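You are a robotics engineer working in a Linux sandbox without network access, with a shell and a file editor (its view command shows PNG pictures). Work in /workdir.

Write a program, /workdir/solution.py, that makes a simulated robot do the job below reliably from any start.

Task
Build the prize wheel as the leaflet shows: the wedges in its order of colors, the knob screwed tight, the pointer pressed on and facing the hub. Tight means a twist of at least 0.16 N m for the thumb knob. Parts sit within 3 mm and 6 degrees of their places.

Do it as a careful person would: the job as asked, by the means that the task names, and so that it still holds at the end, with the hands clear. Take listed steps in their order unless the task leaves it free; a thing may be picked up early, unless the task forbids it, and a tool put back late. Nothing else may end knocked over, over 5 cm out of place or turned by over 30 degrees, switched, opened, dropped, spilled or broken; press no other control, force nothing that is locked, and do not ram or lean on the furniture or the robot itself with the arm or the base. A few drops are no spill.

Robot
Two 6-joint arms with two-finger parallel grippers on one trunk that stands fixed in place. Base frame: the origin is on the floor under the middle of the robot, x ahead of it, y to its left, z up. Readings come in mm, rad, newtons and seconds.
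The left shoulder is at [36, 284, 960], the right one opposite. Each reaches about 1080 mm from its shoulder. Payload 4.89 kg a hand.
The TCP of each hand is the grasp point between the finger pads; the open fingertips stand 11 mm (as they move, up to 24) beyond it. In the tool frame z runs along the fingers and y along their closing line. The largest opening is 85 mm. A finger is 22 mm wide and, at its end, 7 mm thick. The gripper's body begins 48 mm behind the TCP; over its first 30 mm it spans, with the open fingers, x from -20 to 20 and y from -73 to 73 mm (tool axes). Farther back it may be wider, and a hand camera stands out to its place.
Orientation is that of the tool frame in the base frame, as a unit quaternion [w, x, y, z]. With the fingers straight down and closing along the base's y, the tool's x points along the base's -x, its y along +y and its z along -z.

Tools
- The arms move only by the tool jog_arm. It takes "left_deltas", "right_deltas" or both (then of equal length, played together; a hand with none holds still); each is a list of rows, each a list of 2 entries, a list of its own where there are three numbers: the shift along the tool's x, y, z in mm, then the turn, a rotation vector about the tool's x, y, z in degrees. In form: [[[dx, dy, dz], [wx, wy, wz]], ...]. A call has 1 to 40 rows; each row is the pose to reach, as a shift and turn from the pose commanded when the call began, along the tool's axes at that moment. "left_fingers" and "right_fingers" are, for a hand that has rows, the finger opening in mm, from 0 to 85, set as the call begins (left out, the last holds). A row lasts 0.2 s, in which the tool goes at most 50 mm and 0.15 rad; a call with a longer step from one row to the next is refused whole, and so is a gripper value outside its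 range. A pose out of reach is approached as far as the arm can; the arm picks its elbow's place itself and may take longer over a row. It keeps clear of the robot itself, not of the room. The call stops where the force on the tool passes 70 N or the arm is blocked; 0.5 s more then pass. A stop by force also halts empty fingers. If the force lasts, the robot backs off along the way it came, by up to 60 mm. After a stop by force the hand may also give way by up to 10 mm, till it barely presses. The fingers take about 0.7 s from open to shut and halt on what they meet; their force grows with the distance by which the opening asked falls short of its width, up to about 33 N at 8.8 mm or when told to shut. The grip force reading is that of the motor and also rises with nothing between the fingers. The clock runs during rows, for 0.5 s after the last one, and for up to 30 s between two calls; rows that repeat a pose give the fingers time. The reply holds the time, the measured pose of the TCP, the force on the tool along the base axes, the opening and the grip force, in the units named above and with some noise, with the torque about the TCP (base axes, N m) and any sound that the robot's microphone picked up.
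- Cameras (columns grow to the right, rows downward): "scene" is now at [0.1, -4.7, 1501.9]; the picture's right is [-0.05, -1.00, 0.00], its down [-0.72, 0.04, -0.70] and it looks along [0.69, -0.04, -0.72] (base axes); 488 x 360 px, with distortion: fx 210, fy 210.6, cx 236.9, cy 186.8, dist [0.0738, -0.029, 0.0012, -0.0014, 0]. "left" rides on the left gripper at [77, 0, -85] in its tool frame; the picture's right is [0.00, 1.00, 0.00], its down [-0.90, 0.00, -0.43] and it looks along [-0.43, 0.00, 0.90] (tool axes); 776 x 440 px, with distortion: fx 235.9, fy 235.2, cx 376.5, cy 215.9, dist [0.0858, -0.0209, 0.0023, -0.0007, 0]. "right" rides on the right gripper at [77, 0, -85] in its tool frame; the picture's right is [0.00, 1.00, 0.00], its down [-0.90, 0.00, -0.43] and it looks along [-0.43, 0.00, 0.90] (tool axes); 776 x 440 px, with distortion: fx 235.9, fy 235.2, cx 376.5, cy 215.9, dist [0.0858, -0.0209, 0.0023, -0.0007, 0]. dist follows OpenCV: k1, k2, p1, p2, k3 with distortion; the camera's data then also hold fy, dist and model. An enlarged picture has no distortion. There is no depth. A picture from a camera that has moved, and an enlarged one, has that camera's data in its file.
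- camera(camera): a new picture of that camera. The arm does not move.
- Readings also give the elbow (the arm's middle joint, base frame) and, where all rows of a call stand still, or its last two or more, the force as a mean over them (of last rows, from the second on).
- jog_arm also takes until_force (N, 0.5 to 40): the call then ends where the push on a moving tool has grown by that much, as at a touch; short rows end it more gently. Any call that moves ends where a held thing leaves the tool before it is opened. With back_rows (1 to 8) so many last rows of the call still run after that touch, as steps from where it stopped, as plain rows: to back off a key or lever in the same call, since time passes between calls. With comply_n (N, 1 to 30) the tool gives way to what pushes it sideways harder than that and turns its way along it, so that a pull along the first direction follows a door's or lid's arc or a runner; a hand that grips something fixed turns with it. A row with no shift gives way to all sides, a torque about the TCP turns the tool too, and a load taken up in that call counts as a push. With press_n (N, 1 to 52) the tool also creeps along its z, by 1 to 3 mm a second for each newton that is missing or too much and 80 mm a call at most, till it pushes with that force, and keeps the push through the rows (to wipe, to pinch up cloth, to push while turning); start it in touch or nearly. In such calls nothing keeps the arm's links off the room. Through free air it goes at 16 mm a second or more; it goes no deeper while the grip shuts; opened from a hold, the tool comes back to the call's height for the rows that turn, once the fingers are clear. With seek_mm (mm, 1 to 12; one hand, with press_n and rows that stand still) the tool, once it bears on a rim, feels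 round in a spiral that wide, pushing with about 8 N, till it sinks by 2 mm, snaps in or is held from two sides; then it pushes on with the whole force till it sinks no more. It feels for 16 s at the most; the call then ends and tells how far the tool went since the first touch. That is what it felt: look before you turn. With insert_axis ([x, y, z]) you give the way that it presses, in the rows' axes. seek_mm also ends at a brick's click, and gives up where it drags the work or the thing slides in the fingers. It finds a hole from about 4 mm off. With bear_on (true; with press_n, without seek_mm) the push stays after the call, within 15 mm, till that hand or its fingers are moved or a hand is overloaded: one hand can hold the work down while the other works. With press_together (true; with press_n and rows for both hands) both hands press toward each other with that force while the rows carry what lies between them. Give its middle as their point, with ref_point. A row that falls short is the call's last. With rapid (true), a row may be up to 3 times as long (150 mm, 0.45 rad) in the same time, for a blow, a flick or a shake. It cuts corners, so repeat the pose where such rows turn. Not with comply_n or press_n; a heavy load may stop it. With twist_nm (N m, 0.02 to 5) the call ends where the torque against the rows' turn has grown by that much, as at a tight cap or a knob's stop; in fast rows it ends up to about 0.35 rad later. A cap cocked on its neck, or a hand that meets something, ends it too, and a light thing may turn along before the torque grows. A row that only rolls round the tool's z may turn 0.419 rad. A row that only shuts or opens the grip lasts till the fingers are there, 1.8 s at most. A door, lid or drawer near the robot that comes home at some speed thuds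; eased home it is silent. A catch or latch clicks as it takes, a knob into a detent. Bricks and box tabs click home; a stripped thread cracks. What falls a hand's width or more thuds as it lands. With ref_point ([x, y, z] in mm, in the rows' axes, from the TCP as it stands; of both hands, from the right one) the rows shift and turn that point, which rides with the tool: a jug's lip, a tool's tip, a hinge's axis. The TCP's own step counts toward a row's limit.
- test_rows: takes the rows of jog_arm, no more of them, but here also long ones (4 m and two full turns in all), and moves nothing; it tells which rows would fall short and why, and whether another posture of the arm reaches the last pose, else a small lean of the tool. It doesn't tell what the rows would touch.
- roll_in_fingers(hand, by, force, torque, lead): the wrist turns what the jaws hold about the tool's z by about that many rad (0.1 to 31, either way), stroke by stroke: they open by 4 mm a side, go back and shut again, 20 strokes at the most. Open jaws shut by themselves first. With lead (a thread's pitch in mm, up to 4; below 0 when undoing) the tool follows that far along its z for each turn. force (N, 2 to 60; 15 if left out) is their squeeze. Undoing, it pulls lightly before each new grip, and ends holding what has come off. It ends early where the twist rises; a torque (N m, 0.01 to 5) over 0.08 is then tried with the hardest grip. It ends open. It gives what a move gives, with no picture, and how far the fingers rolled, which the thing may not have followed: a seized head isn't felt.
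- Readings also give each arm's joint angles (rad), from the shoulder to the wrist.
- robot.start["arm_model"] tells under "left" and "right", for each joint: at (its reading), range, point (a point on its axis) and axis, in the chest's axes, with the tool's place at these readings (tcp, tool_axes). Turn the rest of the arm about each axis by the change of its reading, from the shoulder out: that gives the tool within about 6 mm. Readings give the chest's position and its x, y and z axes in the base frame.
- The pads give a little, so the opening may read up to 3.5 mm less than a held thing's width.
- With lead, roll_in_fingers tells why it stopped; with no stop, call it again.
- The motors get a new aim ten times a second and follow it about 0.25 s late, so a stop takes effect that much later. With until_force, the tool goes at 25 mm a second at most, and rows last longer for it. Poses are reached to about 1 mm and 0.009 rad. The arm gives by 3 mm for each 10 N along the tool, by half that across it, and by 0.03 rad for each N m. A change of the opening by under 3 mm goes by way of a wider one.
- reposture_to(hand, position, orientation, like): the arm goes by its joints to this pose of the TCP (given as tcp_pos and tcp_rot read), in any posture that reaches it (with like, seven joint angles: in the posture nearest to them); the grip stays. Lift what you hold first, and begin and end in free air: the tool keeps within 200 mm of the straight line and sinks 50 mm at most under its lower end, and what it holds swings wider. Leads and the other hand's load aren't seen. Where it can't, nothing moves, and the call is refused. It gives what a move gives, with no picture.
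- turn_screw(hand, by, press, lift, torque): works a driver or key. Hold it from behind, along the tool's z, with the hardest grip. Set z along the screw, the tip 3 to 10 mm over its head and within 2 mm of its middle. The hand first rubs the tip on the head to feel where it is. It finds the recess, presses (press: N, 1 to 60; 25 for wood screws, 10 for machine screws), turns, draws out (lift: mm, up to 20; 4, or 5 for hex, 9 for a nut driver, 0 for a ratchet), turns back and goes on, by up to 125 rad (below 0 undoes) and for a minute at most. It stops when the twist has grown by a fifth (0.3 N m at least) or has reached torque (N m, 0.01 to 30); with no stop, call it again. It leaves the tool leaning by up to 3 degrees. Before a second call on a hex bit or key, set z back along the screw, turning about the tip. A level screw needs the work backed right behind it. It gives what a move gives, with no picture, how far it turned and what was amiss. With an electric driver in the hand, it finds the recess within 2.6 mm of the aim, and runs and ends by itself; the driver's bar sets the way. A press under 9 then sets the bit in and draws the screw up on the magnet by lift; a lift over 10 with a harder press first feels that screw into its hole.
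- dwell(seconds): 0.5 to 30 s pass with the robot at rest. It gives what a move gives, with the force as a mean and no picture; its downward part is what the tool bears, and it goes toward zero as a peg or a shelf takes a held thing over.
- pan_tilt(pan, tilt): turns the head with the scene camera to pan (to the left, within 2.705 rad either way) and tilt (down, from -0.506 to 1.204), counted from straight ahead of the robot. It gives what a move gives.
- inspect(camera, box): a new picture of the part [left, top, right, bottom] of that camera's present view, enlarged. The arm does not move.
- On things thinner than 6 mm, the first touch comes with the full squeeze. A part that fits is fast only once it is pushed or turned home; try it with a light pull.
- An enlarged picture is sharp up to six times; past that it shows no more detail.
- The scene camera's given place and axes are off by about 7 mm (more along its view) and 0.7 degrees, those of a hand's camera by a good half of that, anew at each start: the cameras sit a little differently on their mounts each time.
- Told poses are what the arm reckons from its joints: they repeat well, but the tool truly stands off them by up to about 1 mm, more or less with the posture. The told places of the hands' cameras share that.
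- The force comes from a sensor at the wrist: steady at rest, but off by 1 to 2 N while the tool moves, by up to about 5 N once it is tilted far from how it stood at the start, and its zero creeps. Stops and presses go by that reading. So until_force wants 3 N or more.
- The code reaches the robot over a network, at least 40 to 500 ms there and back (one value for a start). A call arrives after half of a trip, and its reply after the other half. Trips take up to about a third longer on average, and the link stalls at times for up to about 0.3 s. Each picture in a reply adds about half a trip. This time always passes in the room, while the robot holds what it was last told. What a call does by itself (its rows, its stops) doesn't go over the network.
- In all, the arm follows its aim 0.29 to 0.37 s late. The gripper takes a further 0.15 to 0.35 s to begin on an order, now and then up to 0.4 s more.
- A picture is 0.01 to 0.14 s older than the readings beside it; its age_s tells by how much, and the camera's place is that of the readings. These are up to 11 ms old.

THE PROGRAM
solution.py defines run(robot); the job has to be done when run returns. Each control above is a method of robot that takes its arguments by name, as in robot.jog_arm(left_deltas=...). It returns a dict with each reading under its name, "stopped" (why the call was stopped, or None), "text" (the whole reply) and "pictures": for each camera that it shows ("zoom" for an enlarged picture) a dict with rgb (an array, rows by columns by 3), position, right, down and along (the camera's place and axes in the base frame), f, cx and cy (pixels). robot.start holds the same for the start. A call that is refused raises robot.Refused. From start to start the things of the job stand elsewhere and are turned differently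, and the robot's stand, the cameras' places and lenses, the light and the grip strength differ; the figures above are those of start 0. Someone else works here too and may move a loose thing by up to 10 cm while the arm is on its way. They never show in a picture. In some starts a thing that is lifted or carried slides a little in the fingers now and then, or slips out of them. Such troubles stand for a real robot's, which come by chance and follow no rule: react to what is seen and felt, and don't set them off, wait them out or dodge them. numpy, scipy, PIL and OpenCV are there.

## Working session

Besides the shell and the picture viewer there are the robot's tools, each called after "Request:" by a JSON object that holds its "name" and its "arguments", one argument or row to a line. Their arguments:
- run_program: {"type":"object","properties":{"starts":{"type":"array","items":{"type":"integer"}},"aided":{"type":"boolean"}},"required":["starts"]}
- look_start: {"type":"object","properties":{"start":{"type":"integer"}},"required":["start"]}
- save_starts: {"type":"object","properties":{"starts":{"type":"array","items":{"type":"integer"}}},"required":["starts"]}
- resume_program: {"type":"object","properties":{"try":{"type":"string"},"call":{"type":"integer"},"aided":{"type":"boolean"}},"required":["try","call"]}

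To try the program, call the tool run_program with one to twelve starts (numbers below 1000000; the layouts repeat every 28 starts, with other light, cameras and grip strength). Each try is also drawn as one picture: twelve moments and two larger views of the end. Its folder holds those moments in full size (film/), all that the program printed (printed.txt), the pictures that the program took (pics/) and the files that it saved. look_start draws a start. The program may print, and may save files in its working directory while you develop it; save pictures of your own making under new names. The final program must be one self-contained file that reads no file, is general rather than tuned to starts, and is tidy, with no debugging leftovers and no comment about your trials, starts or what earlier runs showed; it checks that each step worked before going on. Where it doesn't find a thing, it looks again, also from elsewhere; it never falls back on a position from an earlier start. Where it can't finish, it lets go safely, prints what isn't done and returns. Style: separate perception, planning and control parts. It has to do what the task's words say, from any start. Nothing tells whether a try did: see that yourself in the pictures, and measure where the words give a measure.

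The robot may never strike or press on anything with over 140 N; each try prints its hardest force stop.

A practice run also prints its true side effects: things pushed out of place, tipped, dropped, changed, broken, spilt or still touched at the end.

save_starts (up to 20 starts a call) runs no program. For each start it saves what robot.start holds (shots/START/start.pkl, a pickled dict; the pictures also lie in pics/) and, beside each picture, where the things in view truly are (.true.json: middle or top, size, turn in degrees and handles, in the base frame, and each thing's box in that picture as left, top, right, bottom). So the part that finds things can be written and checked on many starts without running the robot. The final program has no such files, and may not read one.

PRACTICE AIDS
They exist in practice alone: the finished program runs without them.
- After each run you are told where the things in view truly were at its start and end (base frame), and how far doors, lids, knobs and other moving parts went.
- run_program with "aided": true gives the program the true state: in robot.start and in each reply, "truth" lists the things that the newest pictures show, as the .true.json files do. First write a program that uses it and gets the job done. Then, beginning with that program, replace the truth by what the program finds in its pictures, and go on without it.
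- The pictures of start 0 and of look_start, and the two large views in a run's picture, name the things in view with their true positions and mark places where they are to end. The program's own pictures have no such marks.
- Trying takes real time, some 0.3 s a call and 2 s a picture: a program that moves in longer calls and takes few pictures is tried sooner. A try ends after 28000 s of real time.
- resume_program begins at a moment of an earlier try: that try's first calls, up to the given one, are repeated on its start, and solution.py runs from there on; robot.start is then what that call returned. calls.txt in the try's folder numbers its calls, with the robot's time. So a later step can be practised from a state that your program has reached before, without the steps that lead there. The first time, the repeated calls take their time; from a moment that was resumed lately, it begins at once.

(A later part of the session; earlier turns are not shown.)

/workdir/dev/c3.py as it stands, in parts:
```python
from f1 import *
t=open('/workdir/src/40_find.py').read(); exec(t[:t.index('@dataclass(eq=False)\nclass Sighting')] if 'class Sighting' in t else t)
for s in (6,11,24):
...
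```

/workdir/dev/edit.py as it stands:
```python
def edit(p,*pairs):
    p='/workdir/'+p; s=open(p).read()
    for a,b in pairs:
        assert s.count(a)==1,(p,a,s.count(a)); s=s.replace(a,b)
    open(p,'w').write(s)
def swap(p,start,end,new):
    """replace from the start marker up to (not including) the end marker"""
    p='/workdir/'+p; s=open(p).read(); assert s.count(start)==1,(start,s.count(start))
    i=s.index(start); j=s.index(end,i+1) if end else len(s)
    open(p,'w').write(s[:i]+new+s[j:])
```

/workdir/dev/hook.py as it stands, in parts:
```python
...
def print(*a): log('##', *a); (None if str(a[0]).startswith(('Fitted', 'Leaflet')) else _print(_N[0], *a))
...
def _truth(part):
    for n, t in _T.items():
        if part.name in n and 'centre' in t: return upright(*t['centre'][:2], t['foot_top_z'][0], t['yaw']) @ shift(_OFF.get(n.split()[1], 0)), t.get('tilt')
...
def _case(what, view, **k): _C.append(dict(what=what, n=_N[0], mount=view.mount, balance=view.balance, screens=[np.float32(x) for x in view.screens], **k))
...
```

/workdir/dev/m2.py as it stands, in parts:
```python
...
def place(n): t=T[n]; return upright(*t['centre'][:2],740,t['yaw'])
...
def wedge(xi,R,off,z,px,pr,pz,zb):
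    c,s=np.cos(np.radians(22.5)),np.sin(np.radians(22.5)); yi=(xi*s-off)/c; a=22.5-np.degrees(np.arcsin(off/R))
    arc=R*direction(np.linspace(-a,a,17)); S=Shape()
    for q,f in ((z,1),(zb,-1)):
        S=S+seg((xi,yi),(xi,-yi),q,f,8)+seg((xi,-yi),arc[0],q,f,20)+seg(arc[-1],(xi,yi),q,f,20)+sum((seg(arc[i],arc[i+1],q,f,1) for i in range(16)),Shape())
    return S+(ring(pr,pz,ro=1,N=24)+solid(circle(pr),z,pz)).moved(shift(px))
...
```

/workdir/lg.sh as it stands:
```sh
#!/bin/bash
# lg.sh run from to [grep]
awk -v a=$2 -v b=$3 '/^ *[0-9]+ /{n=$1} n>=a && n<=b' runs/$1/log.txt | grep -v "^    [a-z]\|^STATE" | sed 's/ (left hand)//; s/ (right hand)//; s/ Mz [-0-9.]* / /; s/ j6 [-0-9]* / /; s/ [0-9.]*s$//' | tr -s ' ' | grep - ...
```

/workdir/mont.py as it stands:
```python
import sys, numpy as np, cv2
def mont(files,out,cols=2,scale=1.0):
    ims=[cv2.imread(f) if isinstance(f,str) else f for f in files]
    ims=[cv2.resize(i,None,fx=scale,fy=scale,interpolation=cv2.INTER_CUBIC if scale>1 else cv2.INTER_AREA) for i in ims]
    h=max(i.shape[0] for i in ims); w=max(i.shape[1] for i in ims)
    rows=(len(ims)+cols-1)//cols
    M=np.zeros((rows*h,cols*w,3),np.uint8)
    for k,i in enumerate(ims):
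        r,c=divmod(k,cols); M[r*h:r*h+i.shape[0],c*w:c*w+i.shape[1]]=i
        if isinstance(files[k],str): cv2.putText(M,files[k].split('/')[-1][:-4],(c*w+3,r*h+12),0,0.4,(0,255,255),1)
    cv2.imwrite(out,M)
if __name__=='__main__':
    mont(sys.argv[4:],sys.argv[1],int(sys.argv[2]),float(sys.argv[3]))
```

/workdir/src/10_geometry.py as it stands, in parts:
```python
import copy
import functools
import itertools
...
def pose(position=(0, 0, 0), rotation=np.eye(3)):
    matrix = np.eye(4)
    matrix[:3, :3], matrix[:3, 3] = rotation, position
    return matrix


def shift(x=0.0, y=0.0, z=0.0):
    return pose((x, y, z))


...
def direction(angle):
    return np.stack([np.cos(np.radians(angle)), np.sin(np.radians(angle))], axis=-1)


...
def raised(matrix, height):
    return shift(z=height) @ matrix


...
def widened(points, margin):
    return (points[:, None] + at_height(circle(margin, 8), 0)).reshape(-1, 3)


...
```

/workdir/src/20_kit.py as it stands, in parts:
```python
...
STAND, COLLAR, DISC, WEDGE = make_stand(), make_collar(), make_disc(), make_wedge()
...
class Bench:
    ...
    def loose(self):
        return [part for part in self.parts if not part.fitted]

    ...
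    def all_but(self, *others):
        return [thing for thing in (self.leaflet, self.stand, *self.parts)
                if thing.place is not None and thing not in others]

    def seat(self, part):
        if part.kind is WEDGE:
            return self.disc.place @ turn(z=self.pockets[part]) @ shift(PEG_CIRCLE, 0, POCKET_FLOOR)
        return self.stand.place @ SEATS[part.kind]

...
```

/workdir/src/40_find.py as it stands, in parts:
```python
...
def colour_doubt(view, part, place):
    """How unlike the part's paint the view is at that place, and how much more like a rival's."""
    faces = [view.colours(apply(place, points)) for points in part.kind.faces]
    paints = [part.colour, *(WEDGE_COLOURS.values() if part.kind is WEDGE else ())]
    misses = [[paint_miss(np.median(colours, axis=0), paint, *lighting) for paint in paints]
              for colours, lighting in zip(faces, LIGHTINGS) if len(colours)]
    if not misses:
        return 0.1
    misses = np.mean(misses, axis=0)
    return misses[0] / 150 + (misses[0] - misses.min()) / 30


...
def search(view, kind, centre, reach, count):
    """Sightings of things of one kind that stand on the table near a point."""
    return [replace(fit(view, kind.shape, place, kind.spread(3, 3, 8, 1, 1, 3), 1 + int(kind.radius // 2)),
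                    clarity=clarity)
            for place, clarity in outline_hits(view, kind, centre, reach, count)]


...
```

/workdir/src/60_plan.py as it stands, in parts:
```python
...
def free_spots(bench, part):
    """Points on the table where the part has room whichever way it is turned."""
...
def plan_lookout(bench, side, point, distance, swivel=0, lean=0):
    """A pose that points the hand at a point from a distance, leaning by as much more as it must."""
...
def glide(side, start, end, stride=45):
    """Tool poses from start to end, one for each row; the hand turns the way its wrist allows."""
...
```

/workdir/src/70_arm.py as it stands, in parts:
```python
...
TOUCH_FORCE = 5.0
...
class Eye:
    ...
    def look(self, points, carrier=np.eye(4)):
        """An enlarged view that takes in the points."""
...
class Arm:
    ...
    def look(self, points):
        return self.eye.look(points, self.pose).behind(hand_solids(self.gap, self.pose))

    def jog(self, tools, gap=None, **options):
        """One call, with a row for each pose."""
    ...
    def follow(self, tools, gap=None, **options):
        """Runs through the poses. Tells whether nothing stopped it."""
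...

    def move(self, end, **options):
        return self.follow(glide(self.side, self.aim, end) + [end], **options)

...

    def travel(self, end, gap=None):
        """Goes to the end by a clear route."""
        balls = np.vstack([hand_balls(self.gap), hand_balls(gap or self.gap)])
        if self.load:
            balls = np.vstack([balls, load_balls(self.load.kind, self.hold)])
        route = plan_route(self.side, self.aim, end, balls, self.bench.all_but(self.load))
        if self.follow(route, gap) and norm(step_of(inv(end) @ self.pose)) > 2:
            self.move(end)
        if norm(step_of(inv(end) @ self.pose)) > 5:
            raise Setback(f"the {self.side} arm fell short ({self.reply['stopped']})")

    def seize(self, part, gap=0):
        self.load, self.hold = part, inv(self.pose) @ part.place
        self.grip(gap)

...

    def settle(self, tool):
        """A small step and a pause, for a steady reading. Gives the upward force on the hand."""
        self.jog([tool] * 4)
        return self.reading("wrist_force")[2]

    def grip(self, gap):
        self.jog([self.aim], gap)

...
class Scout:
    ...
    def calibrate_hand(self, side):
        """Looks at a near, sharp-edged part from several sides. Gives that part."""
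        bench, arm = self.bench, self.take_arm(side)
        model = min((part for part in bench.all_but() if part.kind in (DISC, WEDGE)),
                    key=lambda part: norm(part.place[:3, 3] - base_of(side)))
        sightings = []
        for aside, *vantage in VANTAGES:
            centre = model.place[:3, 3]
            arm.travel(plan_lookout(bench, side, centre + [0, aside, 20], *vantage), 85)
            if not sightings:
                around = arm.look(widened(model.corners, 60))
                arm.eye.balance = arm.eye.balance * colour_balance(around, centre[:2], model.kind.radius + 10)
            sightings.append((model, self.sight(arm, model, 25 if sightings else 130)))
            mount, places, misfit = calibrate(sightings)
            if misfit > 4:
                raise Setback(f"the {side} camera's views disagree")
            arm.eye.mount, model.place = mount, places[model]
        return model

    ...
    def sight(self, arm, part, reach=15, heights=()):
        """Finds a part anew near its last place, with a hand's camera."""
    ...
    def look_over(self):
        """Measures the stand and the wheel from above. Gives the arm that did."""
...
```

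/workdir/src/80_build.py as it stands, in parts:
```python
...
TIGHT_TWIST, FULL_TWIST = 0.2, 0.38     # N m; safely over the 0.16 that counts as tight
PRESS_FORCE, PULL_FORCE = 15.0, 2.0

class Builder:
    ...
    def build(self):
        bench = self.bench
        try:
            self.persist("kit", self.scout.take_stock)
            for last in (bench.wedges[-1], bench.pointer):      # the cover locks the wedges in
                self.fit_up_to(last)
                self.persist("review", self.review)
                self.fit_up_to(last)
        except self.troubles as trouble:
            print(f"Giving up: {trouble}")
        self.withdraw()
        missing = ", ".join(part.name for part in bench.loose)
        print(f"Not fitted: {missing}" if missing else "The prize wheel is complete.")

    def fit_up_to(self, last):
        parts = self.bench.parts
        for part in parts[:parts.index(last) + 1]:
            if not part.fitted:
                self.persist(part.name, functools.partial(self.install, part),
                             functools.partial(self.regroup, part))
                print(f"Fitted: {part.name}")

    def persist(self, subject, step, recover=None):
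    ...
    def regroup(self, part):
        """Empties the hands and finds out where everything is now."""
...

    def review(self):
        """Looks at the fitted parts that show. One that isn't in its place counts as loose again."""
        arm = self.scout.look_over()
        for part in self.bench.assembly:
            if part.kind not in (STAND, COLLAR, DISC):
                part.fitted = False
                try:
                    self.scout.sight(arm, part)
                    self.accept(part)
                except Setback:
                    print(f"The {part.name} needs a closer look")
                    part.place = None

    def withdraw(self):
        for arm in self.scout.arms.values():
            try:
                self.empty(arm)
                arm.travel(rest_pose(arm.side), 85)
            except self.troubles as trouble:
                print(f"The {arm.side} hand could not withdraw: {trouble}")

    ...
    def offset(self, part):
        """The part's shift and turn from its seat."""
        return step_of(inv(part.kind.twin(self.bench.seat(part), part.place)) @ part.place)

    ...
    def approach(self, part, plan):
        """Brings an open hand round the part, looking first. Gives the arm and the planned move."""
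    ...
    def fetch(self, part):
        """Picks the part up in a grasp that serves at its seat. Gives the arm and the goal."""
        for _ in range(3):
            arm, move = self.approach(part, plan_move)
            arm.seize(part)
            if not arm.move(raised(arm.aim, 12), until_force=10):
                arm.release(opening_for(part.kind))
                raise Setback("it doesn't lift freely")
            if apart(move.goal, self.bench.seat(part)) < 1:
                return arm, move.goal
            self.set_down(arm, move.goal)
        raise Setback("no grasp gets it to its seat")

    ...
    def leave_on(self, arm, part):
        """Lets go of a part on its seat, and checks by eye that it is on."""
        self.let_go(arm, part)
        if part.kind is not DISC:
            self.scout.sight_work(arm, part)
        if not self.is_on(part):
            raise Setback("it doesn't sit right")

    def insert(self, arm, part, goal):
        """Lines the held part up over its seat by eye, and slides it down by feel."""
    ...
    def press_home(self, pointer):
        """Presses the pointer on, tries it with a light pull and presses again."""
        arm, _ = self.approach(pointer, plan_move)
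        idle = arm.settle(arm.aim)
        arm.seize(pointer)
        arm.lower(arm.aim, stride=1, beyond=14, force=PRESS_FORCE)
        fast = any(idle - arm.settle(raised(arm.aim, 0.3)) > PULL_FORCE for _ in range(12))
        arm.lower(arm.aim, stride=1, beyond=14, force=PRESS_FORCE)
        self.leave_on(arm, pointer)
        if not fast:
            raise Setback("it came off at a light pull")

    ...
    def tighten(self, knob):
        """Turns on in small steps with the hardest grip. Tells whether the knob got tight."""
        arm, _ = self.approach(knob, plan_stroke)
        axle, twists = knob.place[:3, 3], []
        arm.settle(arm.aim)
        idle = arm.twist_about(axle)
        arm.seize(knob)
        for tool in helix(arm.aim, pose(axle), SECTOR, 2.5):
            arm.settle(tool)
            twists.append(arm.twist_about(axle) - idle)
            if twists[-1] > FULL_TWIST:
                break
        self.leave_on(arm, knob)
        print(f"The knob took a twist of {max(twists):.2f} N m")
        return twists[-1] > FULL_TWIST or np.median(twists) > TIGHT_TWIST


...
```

```bash
cd /workdir && W=210 ./lg.sh 013_start68 250 275 "sight|group|is_on|##"; echo; W=210 ./lg.sh 013_start68 418 447 "sight|group|is_on|##|plan|load"
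```

```text
252 group stand [805.9 -35.5 739.6] y-91.7 t0.5 sup 0.70 moved [0.4 0.9] 0.7 err [-1.5 0.5 -0.4 0.4 0.4 -0.7] tilt 0
253 group disc [805.1 -36.8 769.9] y-100.9 t0.2 sup 0.64 moved [-0.5 -1.1] -0.9 err [ 0. -0.9 -0.1 0.2 0.2 0.1] tilt 0
254 sight yellow wedge [874.3 10.6 777. ] y34.5 t0.2 sup 0.86 col 0.17 moved [0.9 0.4 0.8 0. 0.1 0.4] free [ 0.7 0.2 -0.5] 0.91 err [ 0.5 0.3 1. 0. -0.2 -0.5] tilt 0
is_on yellow wedge True [0.9 0.4 0.8 0. 0.1 0.4]
255 sight blue wedge [887. -52.3 776.4] y-10.5 t0.3 sup 0.86 col 0.03 moved [0.3 0.2 0.3 0.1 0.1 0.4] free [-0. 0.9 -0.4] 0.92 err [-0.1 -0.1 0.4 0.3 -0.1 -0.5] tilt 0
is_on blue wedge True [0.3 0.2 0.3 0.1 0.1 0.4]
256 sight white wedge [ 851.3 -105.5 776. ] y-55.7 t0.2 sup 0.87 col 0.03 moved [-0.2 -0.3 0.2 -0. -0. 0.2] free [-0.7 1.3 0.6] 0.94 err [-0.9 -0.3 0. 0.2 -0. -0.7] tilt 0
is_on white wedge True [-0.2 -0.3 0.2 -0. -0. 0.2]
257 sight red wedge [ 789.6 -118.8 773.5] y-100.8 t1.8 sup 0.92 col 0.03 moved [ 0.4 0.2 -2.1 0.6 1.5 0.1] free [-0. 0. 0.1] 0.92 err [-0.3 0.3 -2.5 0.7 1.7 0.2] tilt 0
is_on red wedge False [ 0.4 0.2 -2.1 0.6 1.5 0.1]
## The red wedge needs a closer look
258 sight orange wedge [736.3 -83.5 773.6] y-145.9 t1.9 sup 0.94 col 0.03 moved [ 0.1 -0. -1.9 0.4 1.6 -0. ] free [-0. 0. 0.1] 0.94 err [ 0.2 -0.4 -2.4 0.4 1.9 0.1] tilt 0
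is_on orange wedge False [ 0.1 -0. -1.9 0.4 1.6 -0. ]
## The orange wedge needs a closer look
259 sight black wedge [723.6 -21.2 775.9] y169.1 t0.0 sup 0.85 col 0.02 moved [ 0. -0. 0.3 0.2 -0.2 -0.1] free [-1. -1.2 1.6] 0.88 err [ 0.4 -0.1 -0.1 0. 0. 0.1] tilt 0
is_on black wedge True [ 0. -0. 0.3 0.2 -0.2 -0.1]
260 sight green wedge [758.9 31.2 776.4] y124.3 t0.2 sup 0.88 col 0.02 moved [-0.7 0. 0.5 0. -0. 0.2] free [-0. -0.7 -0.2] 0.92 err [ 0.2 0.4 0.4 -0.2 -0.1 0.3] tilt 0
is_on green wedge True [-0.7 0. 0.5 0. -0. 0.2]
261 sight purple wedge [820.6 43.8 777.6] y79.0 t1.2 sup 0.94 col 0.04 moved [-0.9 -0. 1.4 -0.7 -0.7 -0.1] free [ 0. -0. -0.] 0.94 err [ 0.7 0.2 1.6 -0.9 -0.9 0. ] tilt 0
is_on purple wedge True [-0.9 -0. 1.4 -0.7 -0.7 -0.1]
263 sight red wedge [ 790.2 -117.8 776.2] y-101.2 t0.1 sup 0.83 col 0.04 moved [ 0.7 0.6 36.2 0.1 0. -101.2] free [-1.1 1. 2. ] 0.90 err [-1.4 0.6 0.2 0. 0.1 -0.2] tilt 0
265 sight red wedge [ 788.9 -118.4 775.7] y-101.5 t0.0 sup 0.84 col 0.03 moved [ 0.8 -1.1 -0.5 -0. -0.2 -0.3] free [-1.3 1. 0.6] 0.86 err [-0.6 -0.5 -0.3 0. -0. -0.5] tilt 0
is_on red wedge True [ 0.1 -0.5 0.1 -0.1 -0.2 -0.7]
is_on red wedge True [ 0.1 -0.5 0.1 -0.1 -0.2 -0.7]
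## Fitted: red wedge
267 sight orange wedge [735.2 -83.7 779.9] y-145.9 t1.0 sup 0.93 col 0.05 moved [ -1.2 -0.3 39.9 1.2 0.6 -145.9] free [-0.6 -0.2 0.2] 0.90 err [ 1.3 -0.8 3.9 -0.1 1. 0.1] tilt 0
269 sight orange wedge [736. -83.5 776. ] y-146.0 t1.5 sup 0.95 col 0.06 moved [-0.7 0.4 -3.9 -0. 0.5 -0.1] free [-0.1 -0. 0. ] 0.95 err [ 0.5 -0.5 0. -0.1 1.5 0. ] tilt 0
is_on orange wedge True [ 0.4 -0.1 0.5 -0.1 1.3 -0.1]
is_on orange wedge True [ 0.4 -0.1 0.5 -0.1 1.3 -0.1]
## Fitted: orange wedge
271 sight hub cover [646.1 181.8 740.4] y5.9 t0.2 sup 0.85 col 0.05 moved [-1.5 -0.5 0.4 0.2 -0.1 -0. ] free [-0.1 0.9 -0.3] 0.89 err [-0.9 -0.1 0.4 0.2 -0.1 0. ] tilt 0

419 group stand [804.1 -35.4 739.5] y-91.7 t0.4 sup 0.81 moved [1.5 0. ] -0.0 err [-1.6 -0.6 -0.5 0.3 0.2 0.3] tilt 0
420 group disc [803.3 -36.9 769.7] y-101.1 t0.2 sup 0.65 moved [-0.6 -1.5] -0.0 err [ 0. -0.7 -0.3 0.1 0.2 -0.1] tilt 0
421 sight yellow wedge [872.7 10.2 776.8] y34.1 t0.1 sup 0.86 col 0.17 moved [ 0.9 0.4 0.8 -0. 0.1 0.2] free [ 0.7 0.2 -0.5] 0.89 err [-0.2 0.7 0.8 -0. -0.1 0.1] tilt 0
is_on yellow wedge True [ 0.9 0.4 0.8 -0. 0.1 0.2]
422 sight blue wedge [885. -52.8 776.3] y-10.9 t0.3 sup 0.86 col 0.03 moved [0.2 0.1 0.3 0.1 0. 0.2] free [-0.2 0.9 -0.3] 0.92 err [-1.2 0.6 0.3 0.3 -0.1 0.1] tilt 0
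is_on blue wedge True [0.2 0.1 0.3 0.1 0. 0.2]
423 sight white wedge [ 849. -105.8 776. ] y-56.1 t0.2 sup 0.89 col 0.03 moved [-0.4 -0.5 0.3 -0. -0.1 0. ] free [-0.8 1.1 0.6] 0.94 err [-1.4 -1.1 -0. 0.2 -0. -0.1] tilt 0
is_on white wedge True [-0.4 -0.5 0.3 -0. -0.1 0. ]
424 sight red wedge [ 788. -119.1 771.7] y-100.8 t4.1 sup 0.90 col 0.03 moved [ 0.6 0.8 -3.8 2.5 2.9 0.3] free [-0.2 0.2 0.2] 0.90 err [-0.1 0.7 -4.3 2.6 3.1 0.2] tilt 0
is_on red wedge False [ 0.6 0.8 -3.8 2.5 2.9 0.3]
## The red wedge needs a closer look
425 sight orange wedge [734.2 -83.3 773.4] y-146.2 t1.6 sup 0.94 col 0.04 moved [ 0.2 -0.1 -2. 0.5 1.3 -0.1] free [-0. 0. 0.1] 0.94 err [ 0.1 -0.6 -2.6 0.4 1.6 -0.2] tilt 0
is_on orange wedge False [ 0.2 -0.1 -2. 0.5 1.3 -0.1]
## The orange wedge needs a closer look
426 sight black wedge [721.8 -20.9 775.8] y168.8 t0.0 sup 0.85 col 0.01 moved [ 0.1 -0. 0.3 0.2 -0.2 -0.1] free [-1. -1.3 1.6] 0.87 err [ 0.2 -0.4 -0.2 0. -0. -0.2] tilt 0
is_on black wedge True [ 0.1 -0. 0.3 0.2 -0.2 -0.1]
427 sight green wedge [757.3 31.4 776.4] y124.1 t0.2 sup 0.88 col 0.03 moved [-0.7 0.1 0.6 0. -0.1 0.2] free [-0.2 -0.8 -0.1] 0.92 err [ 0.6 0.8 0.4 -0.2 -0.1 0.1] tilt 0
is_on green wedge True [-0.7 0.1 0.6 0. -0.1 0.2]
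428 sight purple wedge [819.1 43.7 777.4] y78.7 t1.2 sup 0.92 col 0.04 moved [-0.9 0. 1.4 -0.7 -0.7 -0.2] free [ 0. 0. -0.] 0.92 err [ 0.5 0.6 1.4 -0.8 -0.9 -0.3] tilt 0
is_on purple wedge True [-0.9 0. 1.4 -0.7 -0.7 -0.2]
429 sight hub cover [803.4 -37. 784.9] y-91.7 t0.1 sup 0.76 col 0.03 moved [-0. 0.1 0.2 -0.1 -0.1 0. ] free [-0.3 1. 0.7] 0.80 err [-0. -0.6 -0.1 0.1 0.1 -0. ] tilt 0
is_on hub cover True [-0. 0.1 0.2 -0.1 -0.1 -0. ]
430 sight knob [802.9 -37. 804.2] y-91.2 t1.3 sup 0.90 col 0.01 moved [-0.1 -0.3 -0.1 -0.4 1.2 0.5] free [-0. -0.1 0.2] 0.92 err [-0. -1.1 -0.8 -0.2 1.3 0.8] tilt 0
is_on knob True [-0.1 -0.3 -0.1 -0.4 1.2 0.5]
431 sight pointer [ 801.1 -161. 756.3] y-91.5 t1.4 sup 0.92 col 0.03 moved [ 0.1 1.3 -3.1 0.8 0.9 0.3] free [-0. 0. -0.] 0.91 err [-0. 0.7 -3.7 0.9 1.1 0.4] tilt 0
is_on pointer False [ 0.1 1.3 -3.1 0.8 0.9 0.1]
## The pointer needs a closer look
433 sight red wedge [ 788.1 -117.7 775.3] y-101.1 t2.8 sup 0.85 col 0.03 moved [ 0.7 0.6 35.3 3.1 1. -101.1] free [-0.3 0.1 0.3] 0.85 err [-1.4 0.5 -0.7 1. 2.6 -0.2] tilt 0
435 sight red wedge [ 786.8 -119.3 782.1] y-101.9 t5.8 sup 0.74 col 0.03 moved [ 1.5 -0.8 6.9 4.7 -1.6 -0.6] free [-0.2 0.6 0. ] 0.73 err [ 0.4 -0.4 6.1 5.7 1.1 -0.9] tilt 0
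is_on red wedge False [ 1. -0.3 6.7 5.5 0.9 -0.8]
plan red wedge right lean 0 head 30 cost 3 [ 787.3 -118.4 775.5] y-101.1 t0.2
437 sight red wedge [ 786.3 -119.6 775.5] y-101.8 t0.1 sup 0.81 col 0.08 moved [ 0.5 -1.1 -6.6 -5.6 -1.1 0.2] free [-0.6 0.7 -0.3] 0.84 err [ 0.7 -0.9 -0.5 0.1 -0.1 -0.8] tilt 0
plan red wedge right lean 0 head 30 cost 3 [ 787.3 -118.4 775.5] y-101.1 t0.2
439 sight red wedge [ 786.6 -119.3 775.3] y-101.5 t0.1 sup 0.86 col 0.09 moved [-0.3 0.2 -0.2 -0. -0. 0.2] free [-0.6 1. -0.2] 0.89 err [ 0.4 -0.7 -0.7 0. -0.1 -0.5] tilt 0
446 load [-5.9 -4.2 -1.8 -0.1 0.3 1.8] sup 0.41
## Trouble with the red wedge: it has shifted too far in the fingers
is_on red wedge False [-0.6 -0.5 37.2 -0.1 0.1 0.1]
```

```bash
cd /workdir && W=200 ./lg.sh 013_start68 0 52 "sight|calib|##" | sed 's/ col [0-9.]* / /; s/moved \[[^]]*\]//'; for f in runs/01[23]_*/log.txt; do echo -n "${f:5:11} "; python3 - $f <<'E'
import sys,re,numpy as np
np.set_printoptions(precision=1,suppress=True)
side=None;R={'l':[],'r':[]};on=False
for l in open(sys.argv[1]):
    on|=l.startswith('stock')
    m=re.match(r' +\d+ \d+s ([lr]) ',l)
    if m: side=m[1]
    m=re.search(r'sight .*wedge.* free \[([^\]]*)\].*err \[([^\]]*)\] tilt 0',l)
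    if m and on:
        a=np.array(m[1].split(),float)+np.array(m[2].split(),float)[2:5]; R[side].append([a[0],np.hypot(*a[1:])])
print({k:np.median(v,axis=0) for k,v in R.items() if v})
E
done
```

```text
10 sight purple wedge [590.3 -84.2 739.8] y150.0 t0.0 sup 0.76  free [-0.9 -1.2 0.1] 0.78 err [ 0.7 -0.2 -0.2 -0. -0. 0. ] tilt 0
calib [0.0, 0.17, -1.41, 0.0, -0.02, -0.01] loss 0.34
12 sight purple wedge NONE 0.4s [590.2 -84.2 740. ] y150.0 t0.0 err [ 51.2 -12.8 0. 0. 0. 7. ] tilt 0
## Trouble with the kit: the purple wedge is not where it was
21 sight disc [821.1 272. 740.5] y6.2 t0.1 sup 0.88  free [ 0.4 0.2 -0.3] 0.90 err [ 0.1 -0. 0.5 0.1 -0.1 0.2] tilt 0
calib [0.0, 0.07, -0.58, 0.14, -0.16, -0.08] loss 0.28
23 sight disc [822.9 271.7 740.1] y6.2 t0.2 sup 0.91  free [ 0. 0.2 -0.1] 0.92 err [ 1.8 -0.5 0.1 0.2 -0.1 0.2] tilt 0
calib [1.29, 1.52, -0.08, 0.33, -0.07, -0.07] loss 0.29
25 sight disc [821.6 272.9 739.9] y6.3 t0.1 sup 0.89  free [ 0. 0.1 -0. ] 0.89 err [ 0.7 0.9 -0.1 0.1 -0. 0.3] tilt 0
calib [1.56, 1.54, -0.09, 0.34, -0.15, 0.02] loss 0.30
27 sight disc [821.5 272.8 740.1] y6.1 t0.1 sup 0.90  free [0. 0.1 0. ] 0.90 err [0.6 0.8 0.1 0.1 0. 0.1] tilt 0
calib [1.51, 1.37, -0.08, 0.3, -0.14, -0.01] loss 0.31
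29 sight disc [821.7 272.6 739.7] y6.1 t0.0 sup 0.90  free [-0.1 0. -0. ] 0.90 err [ 0.8 0.6 -0.3 0. 0. 0.1] tilt 0
calib [1.34, 1.34, -0.29, 0.3, -0.08, -0.08] loss 0.42
31 sight disc [821.5 272.5 740. ] y6.2 t0.1 sup 0.85  free [-0. 0. -0.] 0.85 err [ 0.6 0.5 0. 0. -0.1 0.2] tilt 0
calib [1.46, 1.32, -0.28, 0.29, -0.1, -0.07] loss 0.44
35 sight black wedge [ 677.9 -468.6 752.3] y-58.1 t4.2 sup 0.72  free [ 0.7 0.5 -1.4] 0.74 err [-0.1 -7.6 12.3 3. -2.9 -1. ] tilt 0
calib [-0.02, -1.49, 12.62, 0.39, 0.02, 0.01] loss 0.62
37 sight black wedge [ 687.6 -461. 727.4] y-57.4 t0.8 sup 0.85  free [-1. 1. 0.4] 0.87 err [ -1.2 4.7 -12.6 -0.8 0.2 -0.4] tilt 0
calib [6.1, -1.95, 2.71, -0.59, -0.25, -0.24] loss 1.81
39 sight black wedge [ 683.8 -462.9 738. ] y-57.3 t0.8 sup 0.83  free [-0. 0. -0.] 0.83 err [-1.7 0.4 -2. 0.7 -0.4 -0.3] tilt 0
calib [6.68, -0.47, 1.43, -0.33, -0.48, 0.9] loss 2.03
41 sight black wedge [ 683.7 -465.1 739.5] y-58.6 t0.1 sup 0.82  free [-0.5 -0.8 -0.2] 0.85 err [ 0.1 -0.9 -0.5 -0.1 -0.1 -1.6] tilt 0
calib [4.02, -3.96, 0.91, -1.15, 0.11, -0.17] loss 2.19
43 sight black wedge [ 683.4 -463.9 739.3] y-57.9 t2.2 sup 0.86  free [-0. 0. 0.1] 0.86 err [-1.1 -0.5 -0.7 0.1 -2.2 -0.9] tilt 0
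calib [3.13, -3.12, 0.2, -0.9, 0.4, -0.09] loss 2.36
45 sight black wedge [ 684.6 -464.1 738.9] y-56.8 t1.3 sup 0.89  free [-0. 0. -0.] 0.89 err [-0.3 0.5 -1.1 1.3 -0.3 0.2] tilt 0
calib [3.48, -2.92, 0.15, -0.85, 0.31, -0.08] loss 2.39
calib [-2.72, 3.74, 8.19, -0.07, 0.21, 0.01] loss 0.74
## Leaflet, clockwise: yellow wedge, blue wedge, white wedge, red wedge, orange wedge, black wedge, green wedge, purple wedge
012_start0/ {'r': array([0.6, 0.5])}
012_start11 {'l': array([-0.1,  0.5]), 'r': array([-0.5,  0.6])}
012_start17 {'r': array([-0.9,  0.5])}
012_start20 {'r': array([-0.1,  0.4])}
012_start24 {'l': array([-0.2,  0.6]), 'r': array([0.1, 0.6])}
012_start27 {'l': array([-0.2,  0.3]), 'r': array([0.1, 0.5])}
012_start3/ {'r': array([-0.6,  0.3])}
012_start9/ {'l': array([-0.4,  0.2]), 'r': array([0. , 0.4])}
013_start57 {'l': array([-0.2,  0.5]), 'r': array([-0.4,  0.4])}
013_start58 {'r': array([-0.1,  0.6])}
013_start60 {'l': array([-0.7,  0.6]), 'r': array([0.1, 0.3])}
013_start61 {'l': array([-1. ,  0.3]), 'r': array([0.2, 0.6])}
013_start63 {'r': array([-0.5,  0.3])}
013_start64 {'l': array([-0.4,  0.5]), 'r': array([-0.7,  0.4])}
013_start66 {'l': array([-0.3,  0.5]), 'r': array([-0.5,  0.5])}
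013_start68 {'l': array([-0.3,  0.2]), 'r': array([-0.6,  1.2])}
```

```bash
cd /workdir && python3 mont.py /tmp/m.png 3 0.7 runs/013_start68/o0{35,37,39}_black*.jpg runs/013_start68/o435*.jpg $(ls runs/013_start63/o22[6-9]*purple*.jpg | head -2); for f in runs/01[23]_*/log.txt; do echo "${f:5:11} $(grep '^calib' $f | sed 's/.*loss \([0-9.]*\).*/\1/' | tr '\n' ' ')"; done;  W=200 ./lg.sh 013_start63 212 230 "sight|group|is_on|##|plan|load|left the"
```

```text
012_start0/ 0.41 1.96 2.06 2.14 2.17 2.18 0.34 0.33 0.40 0.42 0.42 0.59 0.54 
012_start11 0.46 0.46 0.46 0.46 0.47 0.49 0.23 0.40 0.44 0.48 0.55 1.63 0.46 
012_start17 0.48 0.50 0.51 0.52 0.53 0.54 0.40 0.50 0.57 0.60 0.64 1.00 0.39 
012_start20 0.38 0.41 0.42 0.75 0.36 0.37 0.38 0.62 0.78 0.73 0.50 0.53 0.64 0.64 0.64 1.04 0.61 
012_start24 0.23 0.30 0.28 0.29 0.52 0.78 0.37 0.38 0.39 0.38 0.42 0.57 0.29 
012_start27 0.19 0.30 0.32 0.42 0.49 0.84 0.51 0.52 0.59 0.63 0.64 0.96 0.55 
012_start3/ 0.23 0.31 0.31 0.34 0.37 0.53 0.31 0.39 0.40 0.46 0.58 0.87 0.47 
012_start9/ 0.39 0.38 0.37 0.39 0.52 0.62 0.39 0.41 0.41 0.42 0.42 1.47 0.18 
013_start57 0.28 0.29 0.29 0.38 0.37 0.56 0.36 0.37 0.41 0.48 0.61 0.84 0.39 
013_start58 0.27 0.28 0.30 0.33 0.33 0.47 0.25 0.28 0.39 0.63 0.77 1.22 0.55 
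013_start60 0.29 0.33 0.43 0.48 0.46 0.75 0.41 0.43 0.44 0.46 0.55 0.57 0.53 
013_start61 0.27 0.27 0.29 0.34 0.41 0.43 0.30 0.45 0.51 0.52 0.71 1.11 0.91 
013_start63 0.28 0.32 0.33 0.33 0.33 0.34 0.20 0.29 0.40 0.64 0.68 0.75 0.68 
013_start64 0.21 0.26 0.26 0.32 0.38 0.69 0.37 0.39 0.40 0.41 0.71 1.44 0.39 
013_start66 0.34 0.39 0.41 0.41 0.41 0.73 0.43 0.46 0.49 0.52 0.56 1.21 0.56 
013_start68 0.34 0.28 0.29 0.30 0.31 0.42 0.44 0.62 1.81 2.03 2.19 2.36 2.39 0.74 
 214 405s r n16 [853.9 3.9 859.2] F [-1.1 -0.2 0.4] g 0.0 20.8 row 13: the held thing left the tool
## Trouble with the purple wedge: the fingers don't hold it
222 group stand [860.7 -26.7 739.9] y-88.2 t0.1 sup 0.84 moved [-0.4 -0.1] 0.2 err [-1.3 -0.6 -0.1 0.1 0. -0.2] tilt 0
223 group disc [860.7 -26.5 770.1] y-87.9 t0.1 sup 0.59 moved [0.1 0.2] -0.3 err [-0.5 -1.3 0.1 -0.1 0.1 0.1] tilt 0
227 sight purple wedge [802.1 29.8 776.1] y136.8 t0.1 sup 0.87 col 0.10 moved [-53.7 24.3 36.1 -0.1 -0. 136.8] free [-0. -1.3 0.4] 0.90 err [48.9 70.2 -6.9 -0.1 0. 79.8] tilt 21
229 sight purple wedge [801.6 29.9 775.9] y136.8 t0.0 sup 0.88 col 0.10 moved [ 0.4 0.3 -0.1 0.1 -0.1 -0. ] free [ 0. 0.3 -0.2] 0.89 err [48.8 70.6 -7.1 0. -0. 79.8] tilt 21
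## Trouble with the purple wedge: no grasp gets it to its seat
```

View /tmp/m.png

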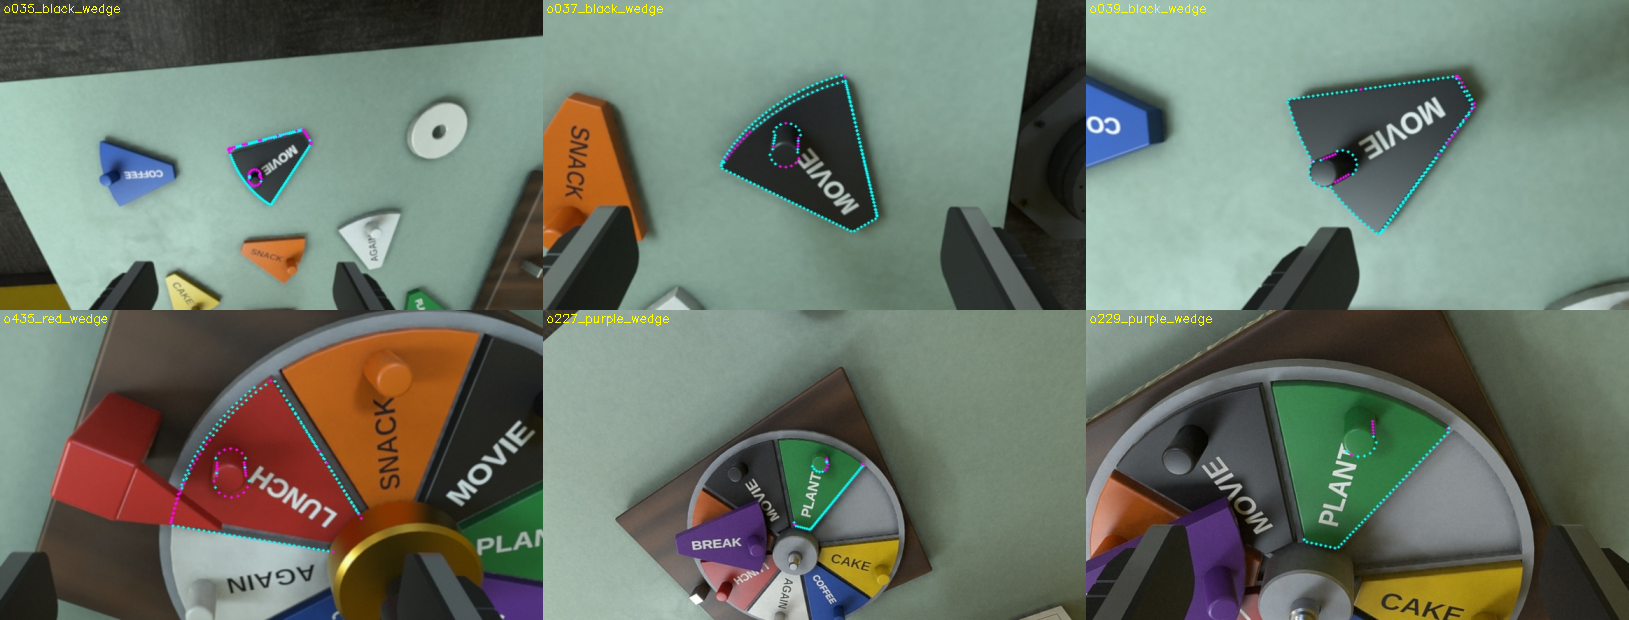

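```bash
cd /workdir && ./lg.sh 013_start66 406 409; ./lg.sh 013_start66 420 426 sight;  ./lg.sh 013_start57 63 65; for n in 137 194; do ./lg.sh 013_start60 $((n-1)) $n; done; echo; ./lg.sh 013_start66 444 464 | cut -c1-110; echo;  ./lg.sh 013_start66 143 152 | cut -c1-150; echo; ./lg.sh 013_start61 209 211
```

```text
 406 744s l n7 until=5.0 [728.3 520.4 793.3] F [1.3 0.6 0.9] g 40.0 0.1 
 left -0.2
 407 746s l n1 fingers=0.0 [728.4 520.5 793.3] F [0.9 0.1 1.1] g 23.9 29.8 
 408 748s l n3 until=10 [728.2 520.3 805.1] F [0.7 0.1 0.4] g 23.9 29.6 
 409 750s l n13 [705.7 245.9 810.5] F [ 0.7 -0.1 0.7] g 0.0 23.2 row 10: the held thing left the tool
## Trouble with the pointer: the fingers don't hold it
421 sight pointer [721. 422.1 739.4] y-92.8 t0.1 sup 0.87 col 0.05 moved [-0.4 0.9 -0.4 -0. 0.1 -0. ] free [-0.8 -0.2 0.2] 0.89 err [ 0.8 1.9 -0.6 0. 0.1 0.2] tilt 0
423 sight pointer [720.4 421.9 739.6] y-92.7 t0.1 sup 0.87 col 0.04 moved [ 0.2 -0.6 0.2 -0. -0.2 0.1] free [-0.9 -0. -0.4] 0.91 err [ 1. 1.4 -0.4 0. -0.1 0.3] tilt 0
 63 122s l n1 fingers=0.0 [808.9 363.6 775.7] F [-0.6 0.4 3.7] g 38.5 40.6 
 64 123s l n3 until=10 [808.6 363.1 787.7] F [ 0.3 0.2 -2.8] g 38.5 40.7 
 65 126s l n13 [746.8 74.1 868.4] F [-0.1 -0.3 0.1] g 0.0 33.4 row 13: the held thing left the tool
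## Trouble with the disc: the fingers don't hold it
 136 251s r n3 until=10 [ 808.5 -292.8 785.8] F [ 0.9 0. -0.7] g 12.0 29.2 
 137 253s r n22 [ 808.1 -266.6 866. ] F [ 0.8 0.1 -0.5] g 0.0 23.4 row 8: the held thing left the tool
## Trouble with the red wedge: the fingers don't hold it
 193 356s r n3 until=10 [ 700.7 -323.7 786.1] F [-0.1 0. -0.8] g 12.0 28.4 
 194 358s r n26 [ 701.6 -300.5 865.8] F [ 0.2 -0.4 0. ] g 0.0 23.7 row 8: the held thing left the tool
## Trouble with the black wedge: the fingers don't hold it

 444 818s r n7 until=5.0 [867. -88.2 813.4] F [0.4 1.8 1.9] g 39.6 0.0 
 left -0.9
 445 819s r n4 [866.9 -88.2 813.4] F [0.2 1.5 1.9] g 39.6 0.1 
 446 821s r n1 fingers=0.0 [866.9 -88.2 813.5] F [-0.1 1.2 1.7] g 23.9 30.0 
 447 824s r n15 until=15.0 [866.9 -88.2 812.1] F [-0.1 2. 1.6] g 23.9 30.5 snap row 13: TOUCH
 left -1.7
 448 826s r n4 [866.9 -88.2 812.1] F [-0.6 1.9 1.3] g 23.9 29.6 
 449 827s r n4 [866.9 -88.2 812.1] F [-0.5 1.8 1. ] g 23.9 30.1 
 450 829s r n4 [866.9 -88.2 812.1] F [-0.2 1.7 1.3] g 23.9 29.7 
 451 832s r n4 [866.9 -88.2 812.2] F [-1. 2.1 1.3] g 23.9 29.8 
 452 834s r n4 [867.1 -88.3 815.7] F [-0.2 1.8 0.4] g 23.9 29.4 pop 
 453 836s r n4 [866.7 -88.2 814.1] F [-0.2 1.3 1.5] g 23.9 29.7 
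 454 838s r n4 [866.8 -88.2 814.1] F [-0.5 1.9 1.6] g 23.9 30.0 
 455 840s r n4 [866.7 -88.2 814.1] F [-0.7 1.4 1.4] g 23.9 29.6 
 456 842s r n4 [866.7 -88.2 814.1] F [-0.6 1.6 1.4] g 23.9 29.9 
 457 843s r n4 [867.2 -88.1 815.1] F [-0.2 1.5 0.9] g 23.9 29.8 
 458 845s r n4 [867.2 -88.1 815.1] F [-0.2 1.6 0.9] g 23.9 29.4 
 459 847s r n4 [867.2 -88.1 815.1] F [-0.2 1.9 0.5] g 23.9 29.5 
 460 850s r n15 until=15.0 [866.9 -88.4 812.4] F [-0.1 1.9 1.8] g 23.9 29.4 snap row 14: TOUCH
 left -3.3
 461 852s r n1 fingers=40.0 [866.9 -88.4 812.4] F [-0.4 2.4 1.3] g 40.0 0.0 
 462 853s r n4 [866.7 -88.3 858.8] F [0. 2. 1.2] g 40.0 0.0 
463 sight pointer [866.6 -88.7 759.8] y-90.6 t0.0 sup 0.91 col 0.06 moved [ 0.6 -0.1 0.4 0. 0. -0.2] free [-0.
464 group stand [867.4 35.9 740.1] y-90.4 t0.1 sup 0.80 moved [0.4 3.5] -0.4 err [-1.9 0.4 0.1 -0. 0.1 -0.4] t
is_on pointer True [ 0.6 0.1 -0.1 0. -0.1 -0.2]
## Trouble with the pointer: it came off at a light pull

 143 289s l n19 [ 379.7 380.4 1168.9] F [0.9 0.3 0.6] g 27.6 0.1 
 144 293s r n16 [690.1 -31.2 816.8] F [ 0.7 0.9 -0.4] g 27.6 0.0 
145 sight white wedge [690.3 -24.6 739.7] y41.6 t0.2 sup 0.89 col 0.03 moved [ 1.4 2.4 -0.3 0.1 -0.1 -0.3] free [-0.2 0.3 -0.4] 0.92 err [ 0.8 0.7 -0.
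 146 295s r n3 [690.2 -28.6 798.8] F [0.8 1. 0.2] g 27.6 0.1 
 147 297s r n6 until=5.0 [690.3 -28.5 775.6] F [-0.1 1.8 0.5] g 27.6 0.0 
 left -0.4
 148 299s r n1 fingers=0.0 [690.3 -28.5 775.6] F [0. 1.6 0.8] g 11.5 30.1 
 149 300s r n3 until=10 [690.2 -28.6 787.7] F [ 0.8 0.8 -0.4] g 11.5 30.0 
 150 306s r n22 [922.4 -26.6 850.8] F [ 1.5 1.2 -0.1] g 11.5 29.6 
151 load [-0.5 1.1 -2.2 5.6 -5.4 -0.1] sup 0.87
152 group disc [866.7 35.2 769.5] y-90.2 t0.0 sup 0.78 moved [-0.7 3.4] -0.2 err [-1.2 -0.3 -0.5 -0. -0. -0.2] tilt 0
## Trouble with the white wedge: there is no clear way for the hand
is_on white wedge False [ 2.3 -0.3 37.2 5.3 -5.5 0.3]

209 group disc [774.5 -11.7 770.5] y4.9 t0.1 sup 0.65 moved [ 0.3 -0.1] -0.0 err [ 1.6 1.2 0.5 0.1 0. -0.1] tilt 0
is_on green wedge True [-0.1 -0.2 -0.9 0. 0. -0. ]
is_on green wedge True [-0.1 -0.2 -0.9 0. 0. -0. ]
## Fitted: green wedge
plan purple wedge right lean 0 head -0 cost 3 [691.8 -18.8 776.5] y-175.1 t0.1
 210 395s r n23 [ 782.1 -174.9 815.2] F [ 0.3 0.3 -0.1] g 27.8 0.0 
211 sight purple wedge NONE 0.2s [ 782.1 -175.1 740. ] y0.5 t0.0 err [91.6 23.9 0. 0. 0. 0.5] tilt 0
## Trouble with the purple wedge: the purple wedge is not where it was
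```

```bash
cd /workdir && python3 - <<'E'
import sys; sys.path.insert(0,'dev')
from edit import *
edit('src/80_build.py',
("PRESS_FORCE, PULL_FORCE = 15.0, 2.0","PRESS_FORCE, PULL_FORCE = 15.0, 3.0"),
("""            for last in (bench.wedges[-1], bench.pointer):      # the cover locks the wedges in
                self.fit_up_to(last)
                self.persist("review", self.review)
                self.fit_up_to(last)
""","""            self.fit_up_to(bench.wedges[-1])
            self.persist("wheel", self.review_wedges)
            self.fit_up_to(bench.pointer)
"""),
("""        idle = arm.settle(arm.aim)
        arm.seize(pointer)""","""        arm.seize(pointer)"""),
("""        fast = any(idle - arm.settle(raised(arm.aim, 0.3)) > PULL_FORCE for _ in range(12))
        arm.lower(arm.aim, stride=1, beyond=14, force=PRESS_FORCE)
        self.leave_on(arm, pointer)
        if not fast:""","""        loose = arm.move(raised(arm.aim, 6), stride=0.2, force=PULL_FORCE)
        arm.lower(arm.aim, stride=1, beyond=20, force=PRESS_FORCE)
        self.leave_on(arm, pointer)
        if loose:"""),
("arm.move(raised(arm.aim, 12), until_force=10)","arm.move(raised(arm.aim, 12))"),
("""        arm.settle(arm.aim)
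        idle = arm.twist""","""        arm.jog([arm.aim] * 4)
        idle = arm.twist"""),
("            arm.settle(tool)\n","            arm.jog([tool] * 4)\n"))
swap('src/80_build.py','    def review(self):','    def withdraw','''    def review_wedges(self):
        """Looks the wedges over before the cover locks them in. A doubtful one counts as loose."""
        arm = self.scout.look_over()
        for wedge in self.bench.wedges:
            with contextlib.suppress(Setback):
                self.scout.sight(arm, wedge)
                if norm(self.offset(wedge)) < 3:
                    wedge.place = self.bench.seat(wedge)
                    continue
            print(f"The {wedge.name} needs a closer look")
            wedge.place, wedge.fitted = None, False

''')
edit('src/10_geometry.py',("import copy\n","import contextlib\nimport copy\n"))
swap('src/70_arm.py','    def settle(self','    def grip(self','')
swap('src/70_arm.py','    def move(self','    def travel(self','''    def move(self, end, stride=45.0, force=2 * TOUCH_FORCE):
        """Goes straight to the end, unless it touches something. Tells whether it got there."""
        return self.follow(glide(self.side, self.aim, end, stride) + [end], until_force=force)

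    def lower(self, end, stride=5.0, beyond=0.0, force=TOUCH_FORCE):
        """Sinks to the end, or that much beyond, unless it touches. Gives the height that is left."""
        self.follow(glide(self.side, self.aim, raised(end, -beyond), stride), until_force=force)
        return self.pose[2, 3] - end[2, 3]

''')
edit('src/70_arm.py',
("""        model = min((part for part in bench.all_but() if part.kind in (DISC, WEDGE)),
""","""        model = min((part for part in bench.all_but()
                     if part.kind is DISC or part.kind is WEDGE and max(part.colour) > 100),
"""),
("""            sightings.append((model, self.sight(arm, model, 25 if sightings else 130)))
""","""                self.sight(arm, model, 130)
            sightings.append((model, self.sight(arm, model, 25)))
"""),
("if misfit > 4:","if misfit > 2.5:"),
("a near, sharp-edged part","a near part with clear edges"))
edit('src/40_find.py',
("""        return 0.1
""","""        return 1.0 if faces else 0.1
"""))
E
cat > dev/x_drop.py <<'E'

def extra(b):
    B, S = b.bench, b.scout; rng = np.random.default_rng(int(S.scene.lens.focal[0] * 100))
    b.persist('kit', S.take_stock); near = sorted(B.wedges, key=lambda w: w.place[0, 3])
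    for part in [B.pointer, B.knob, B.cover] + near[:1]:
        res = []
        for k in range(4):
            try:
                arm, move = b.approach(part, plan_move); arm.seize(part)
                spots = free_spots(B, part); spot = spots[norm(spots - part.place[:2, 3], axis=1).argmin()]
                way = np.r_[direction(rng.uniform(0, 360)), 0]
                start = shift(*(np.r_[spot - part.place[:2, 3], 85] - 45 * way)) @ arm.aim
                arm.travel(start); arm.load = None
                arm.jog([shift(*way * d) @ arm.aim for d in (48, 96, 130)], part.kind.width + 3.5)
                arm.look(part.corners); S.scene.look(widened(part.corners, 300)); T, tilt = _truth(part); res.append(tilt)
                part.place = T
                if tilt > 10:
                    for dist, reach in ((190, 110), (80, 45)):
                        arm.travel(plan_lookout(B, arm.side, T[:3, 3] + [*rng.normal(size=2) * reach / 4, 12], dist), 85)
                        _case('lost', arm.look(widened(part.corners, reach)), name=part.name, place=T, true=_truth(part))
                    break
            except Setback as e:
                res.append(str(e)); b.regroup(part)
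        print(part.name, res)
    b.build = lambda: None
E
python3 build.py dev dev/x_drop.py
```

```text
1807 lines
```

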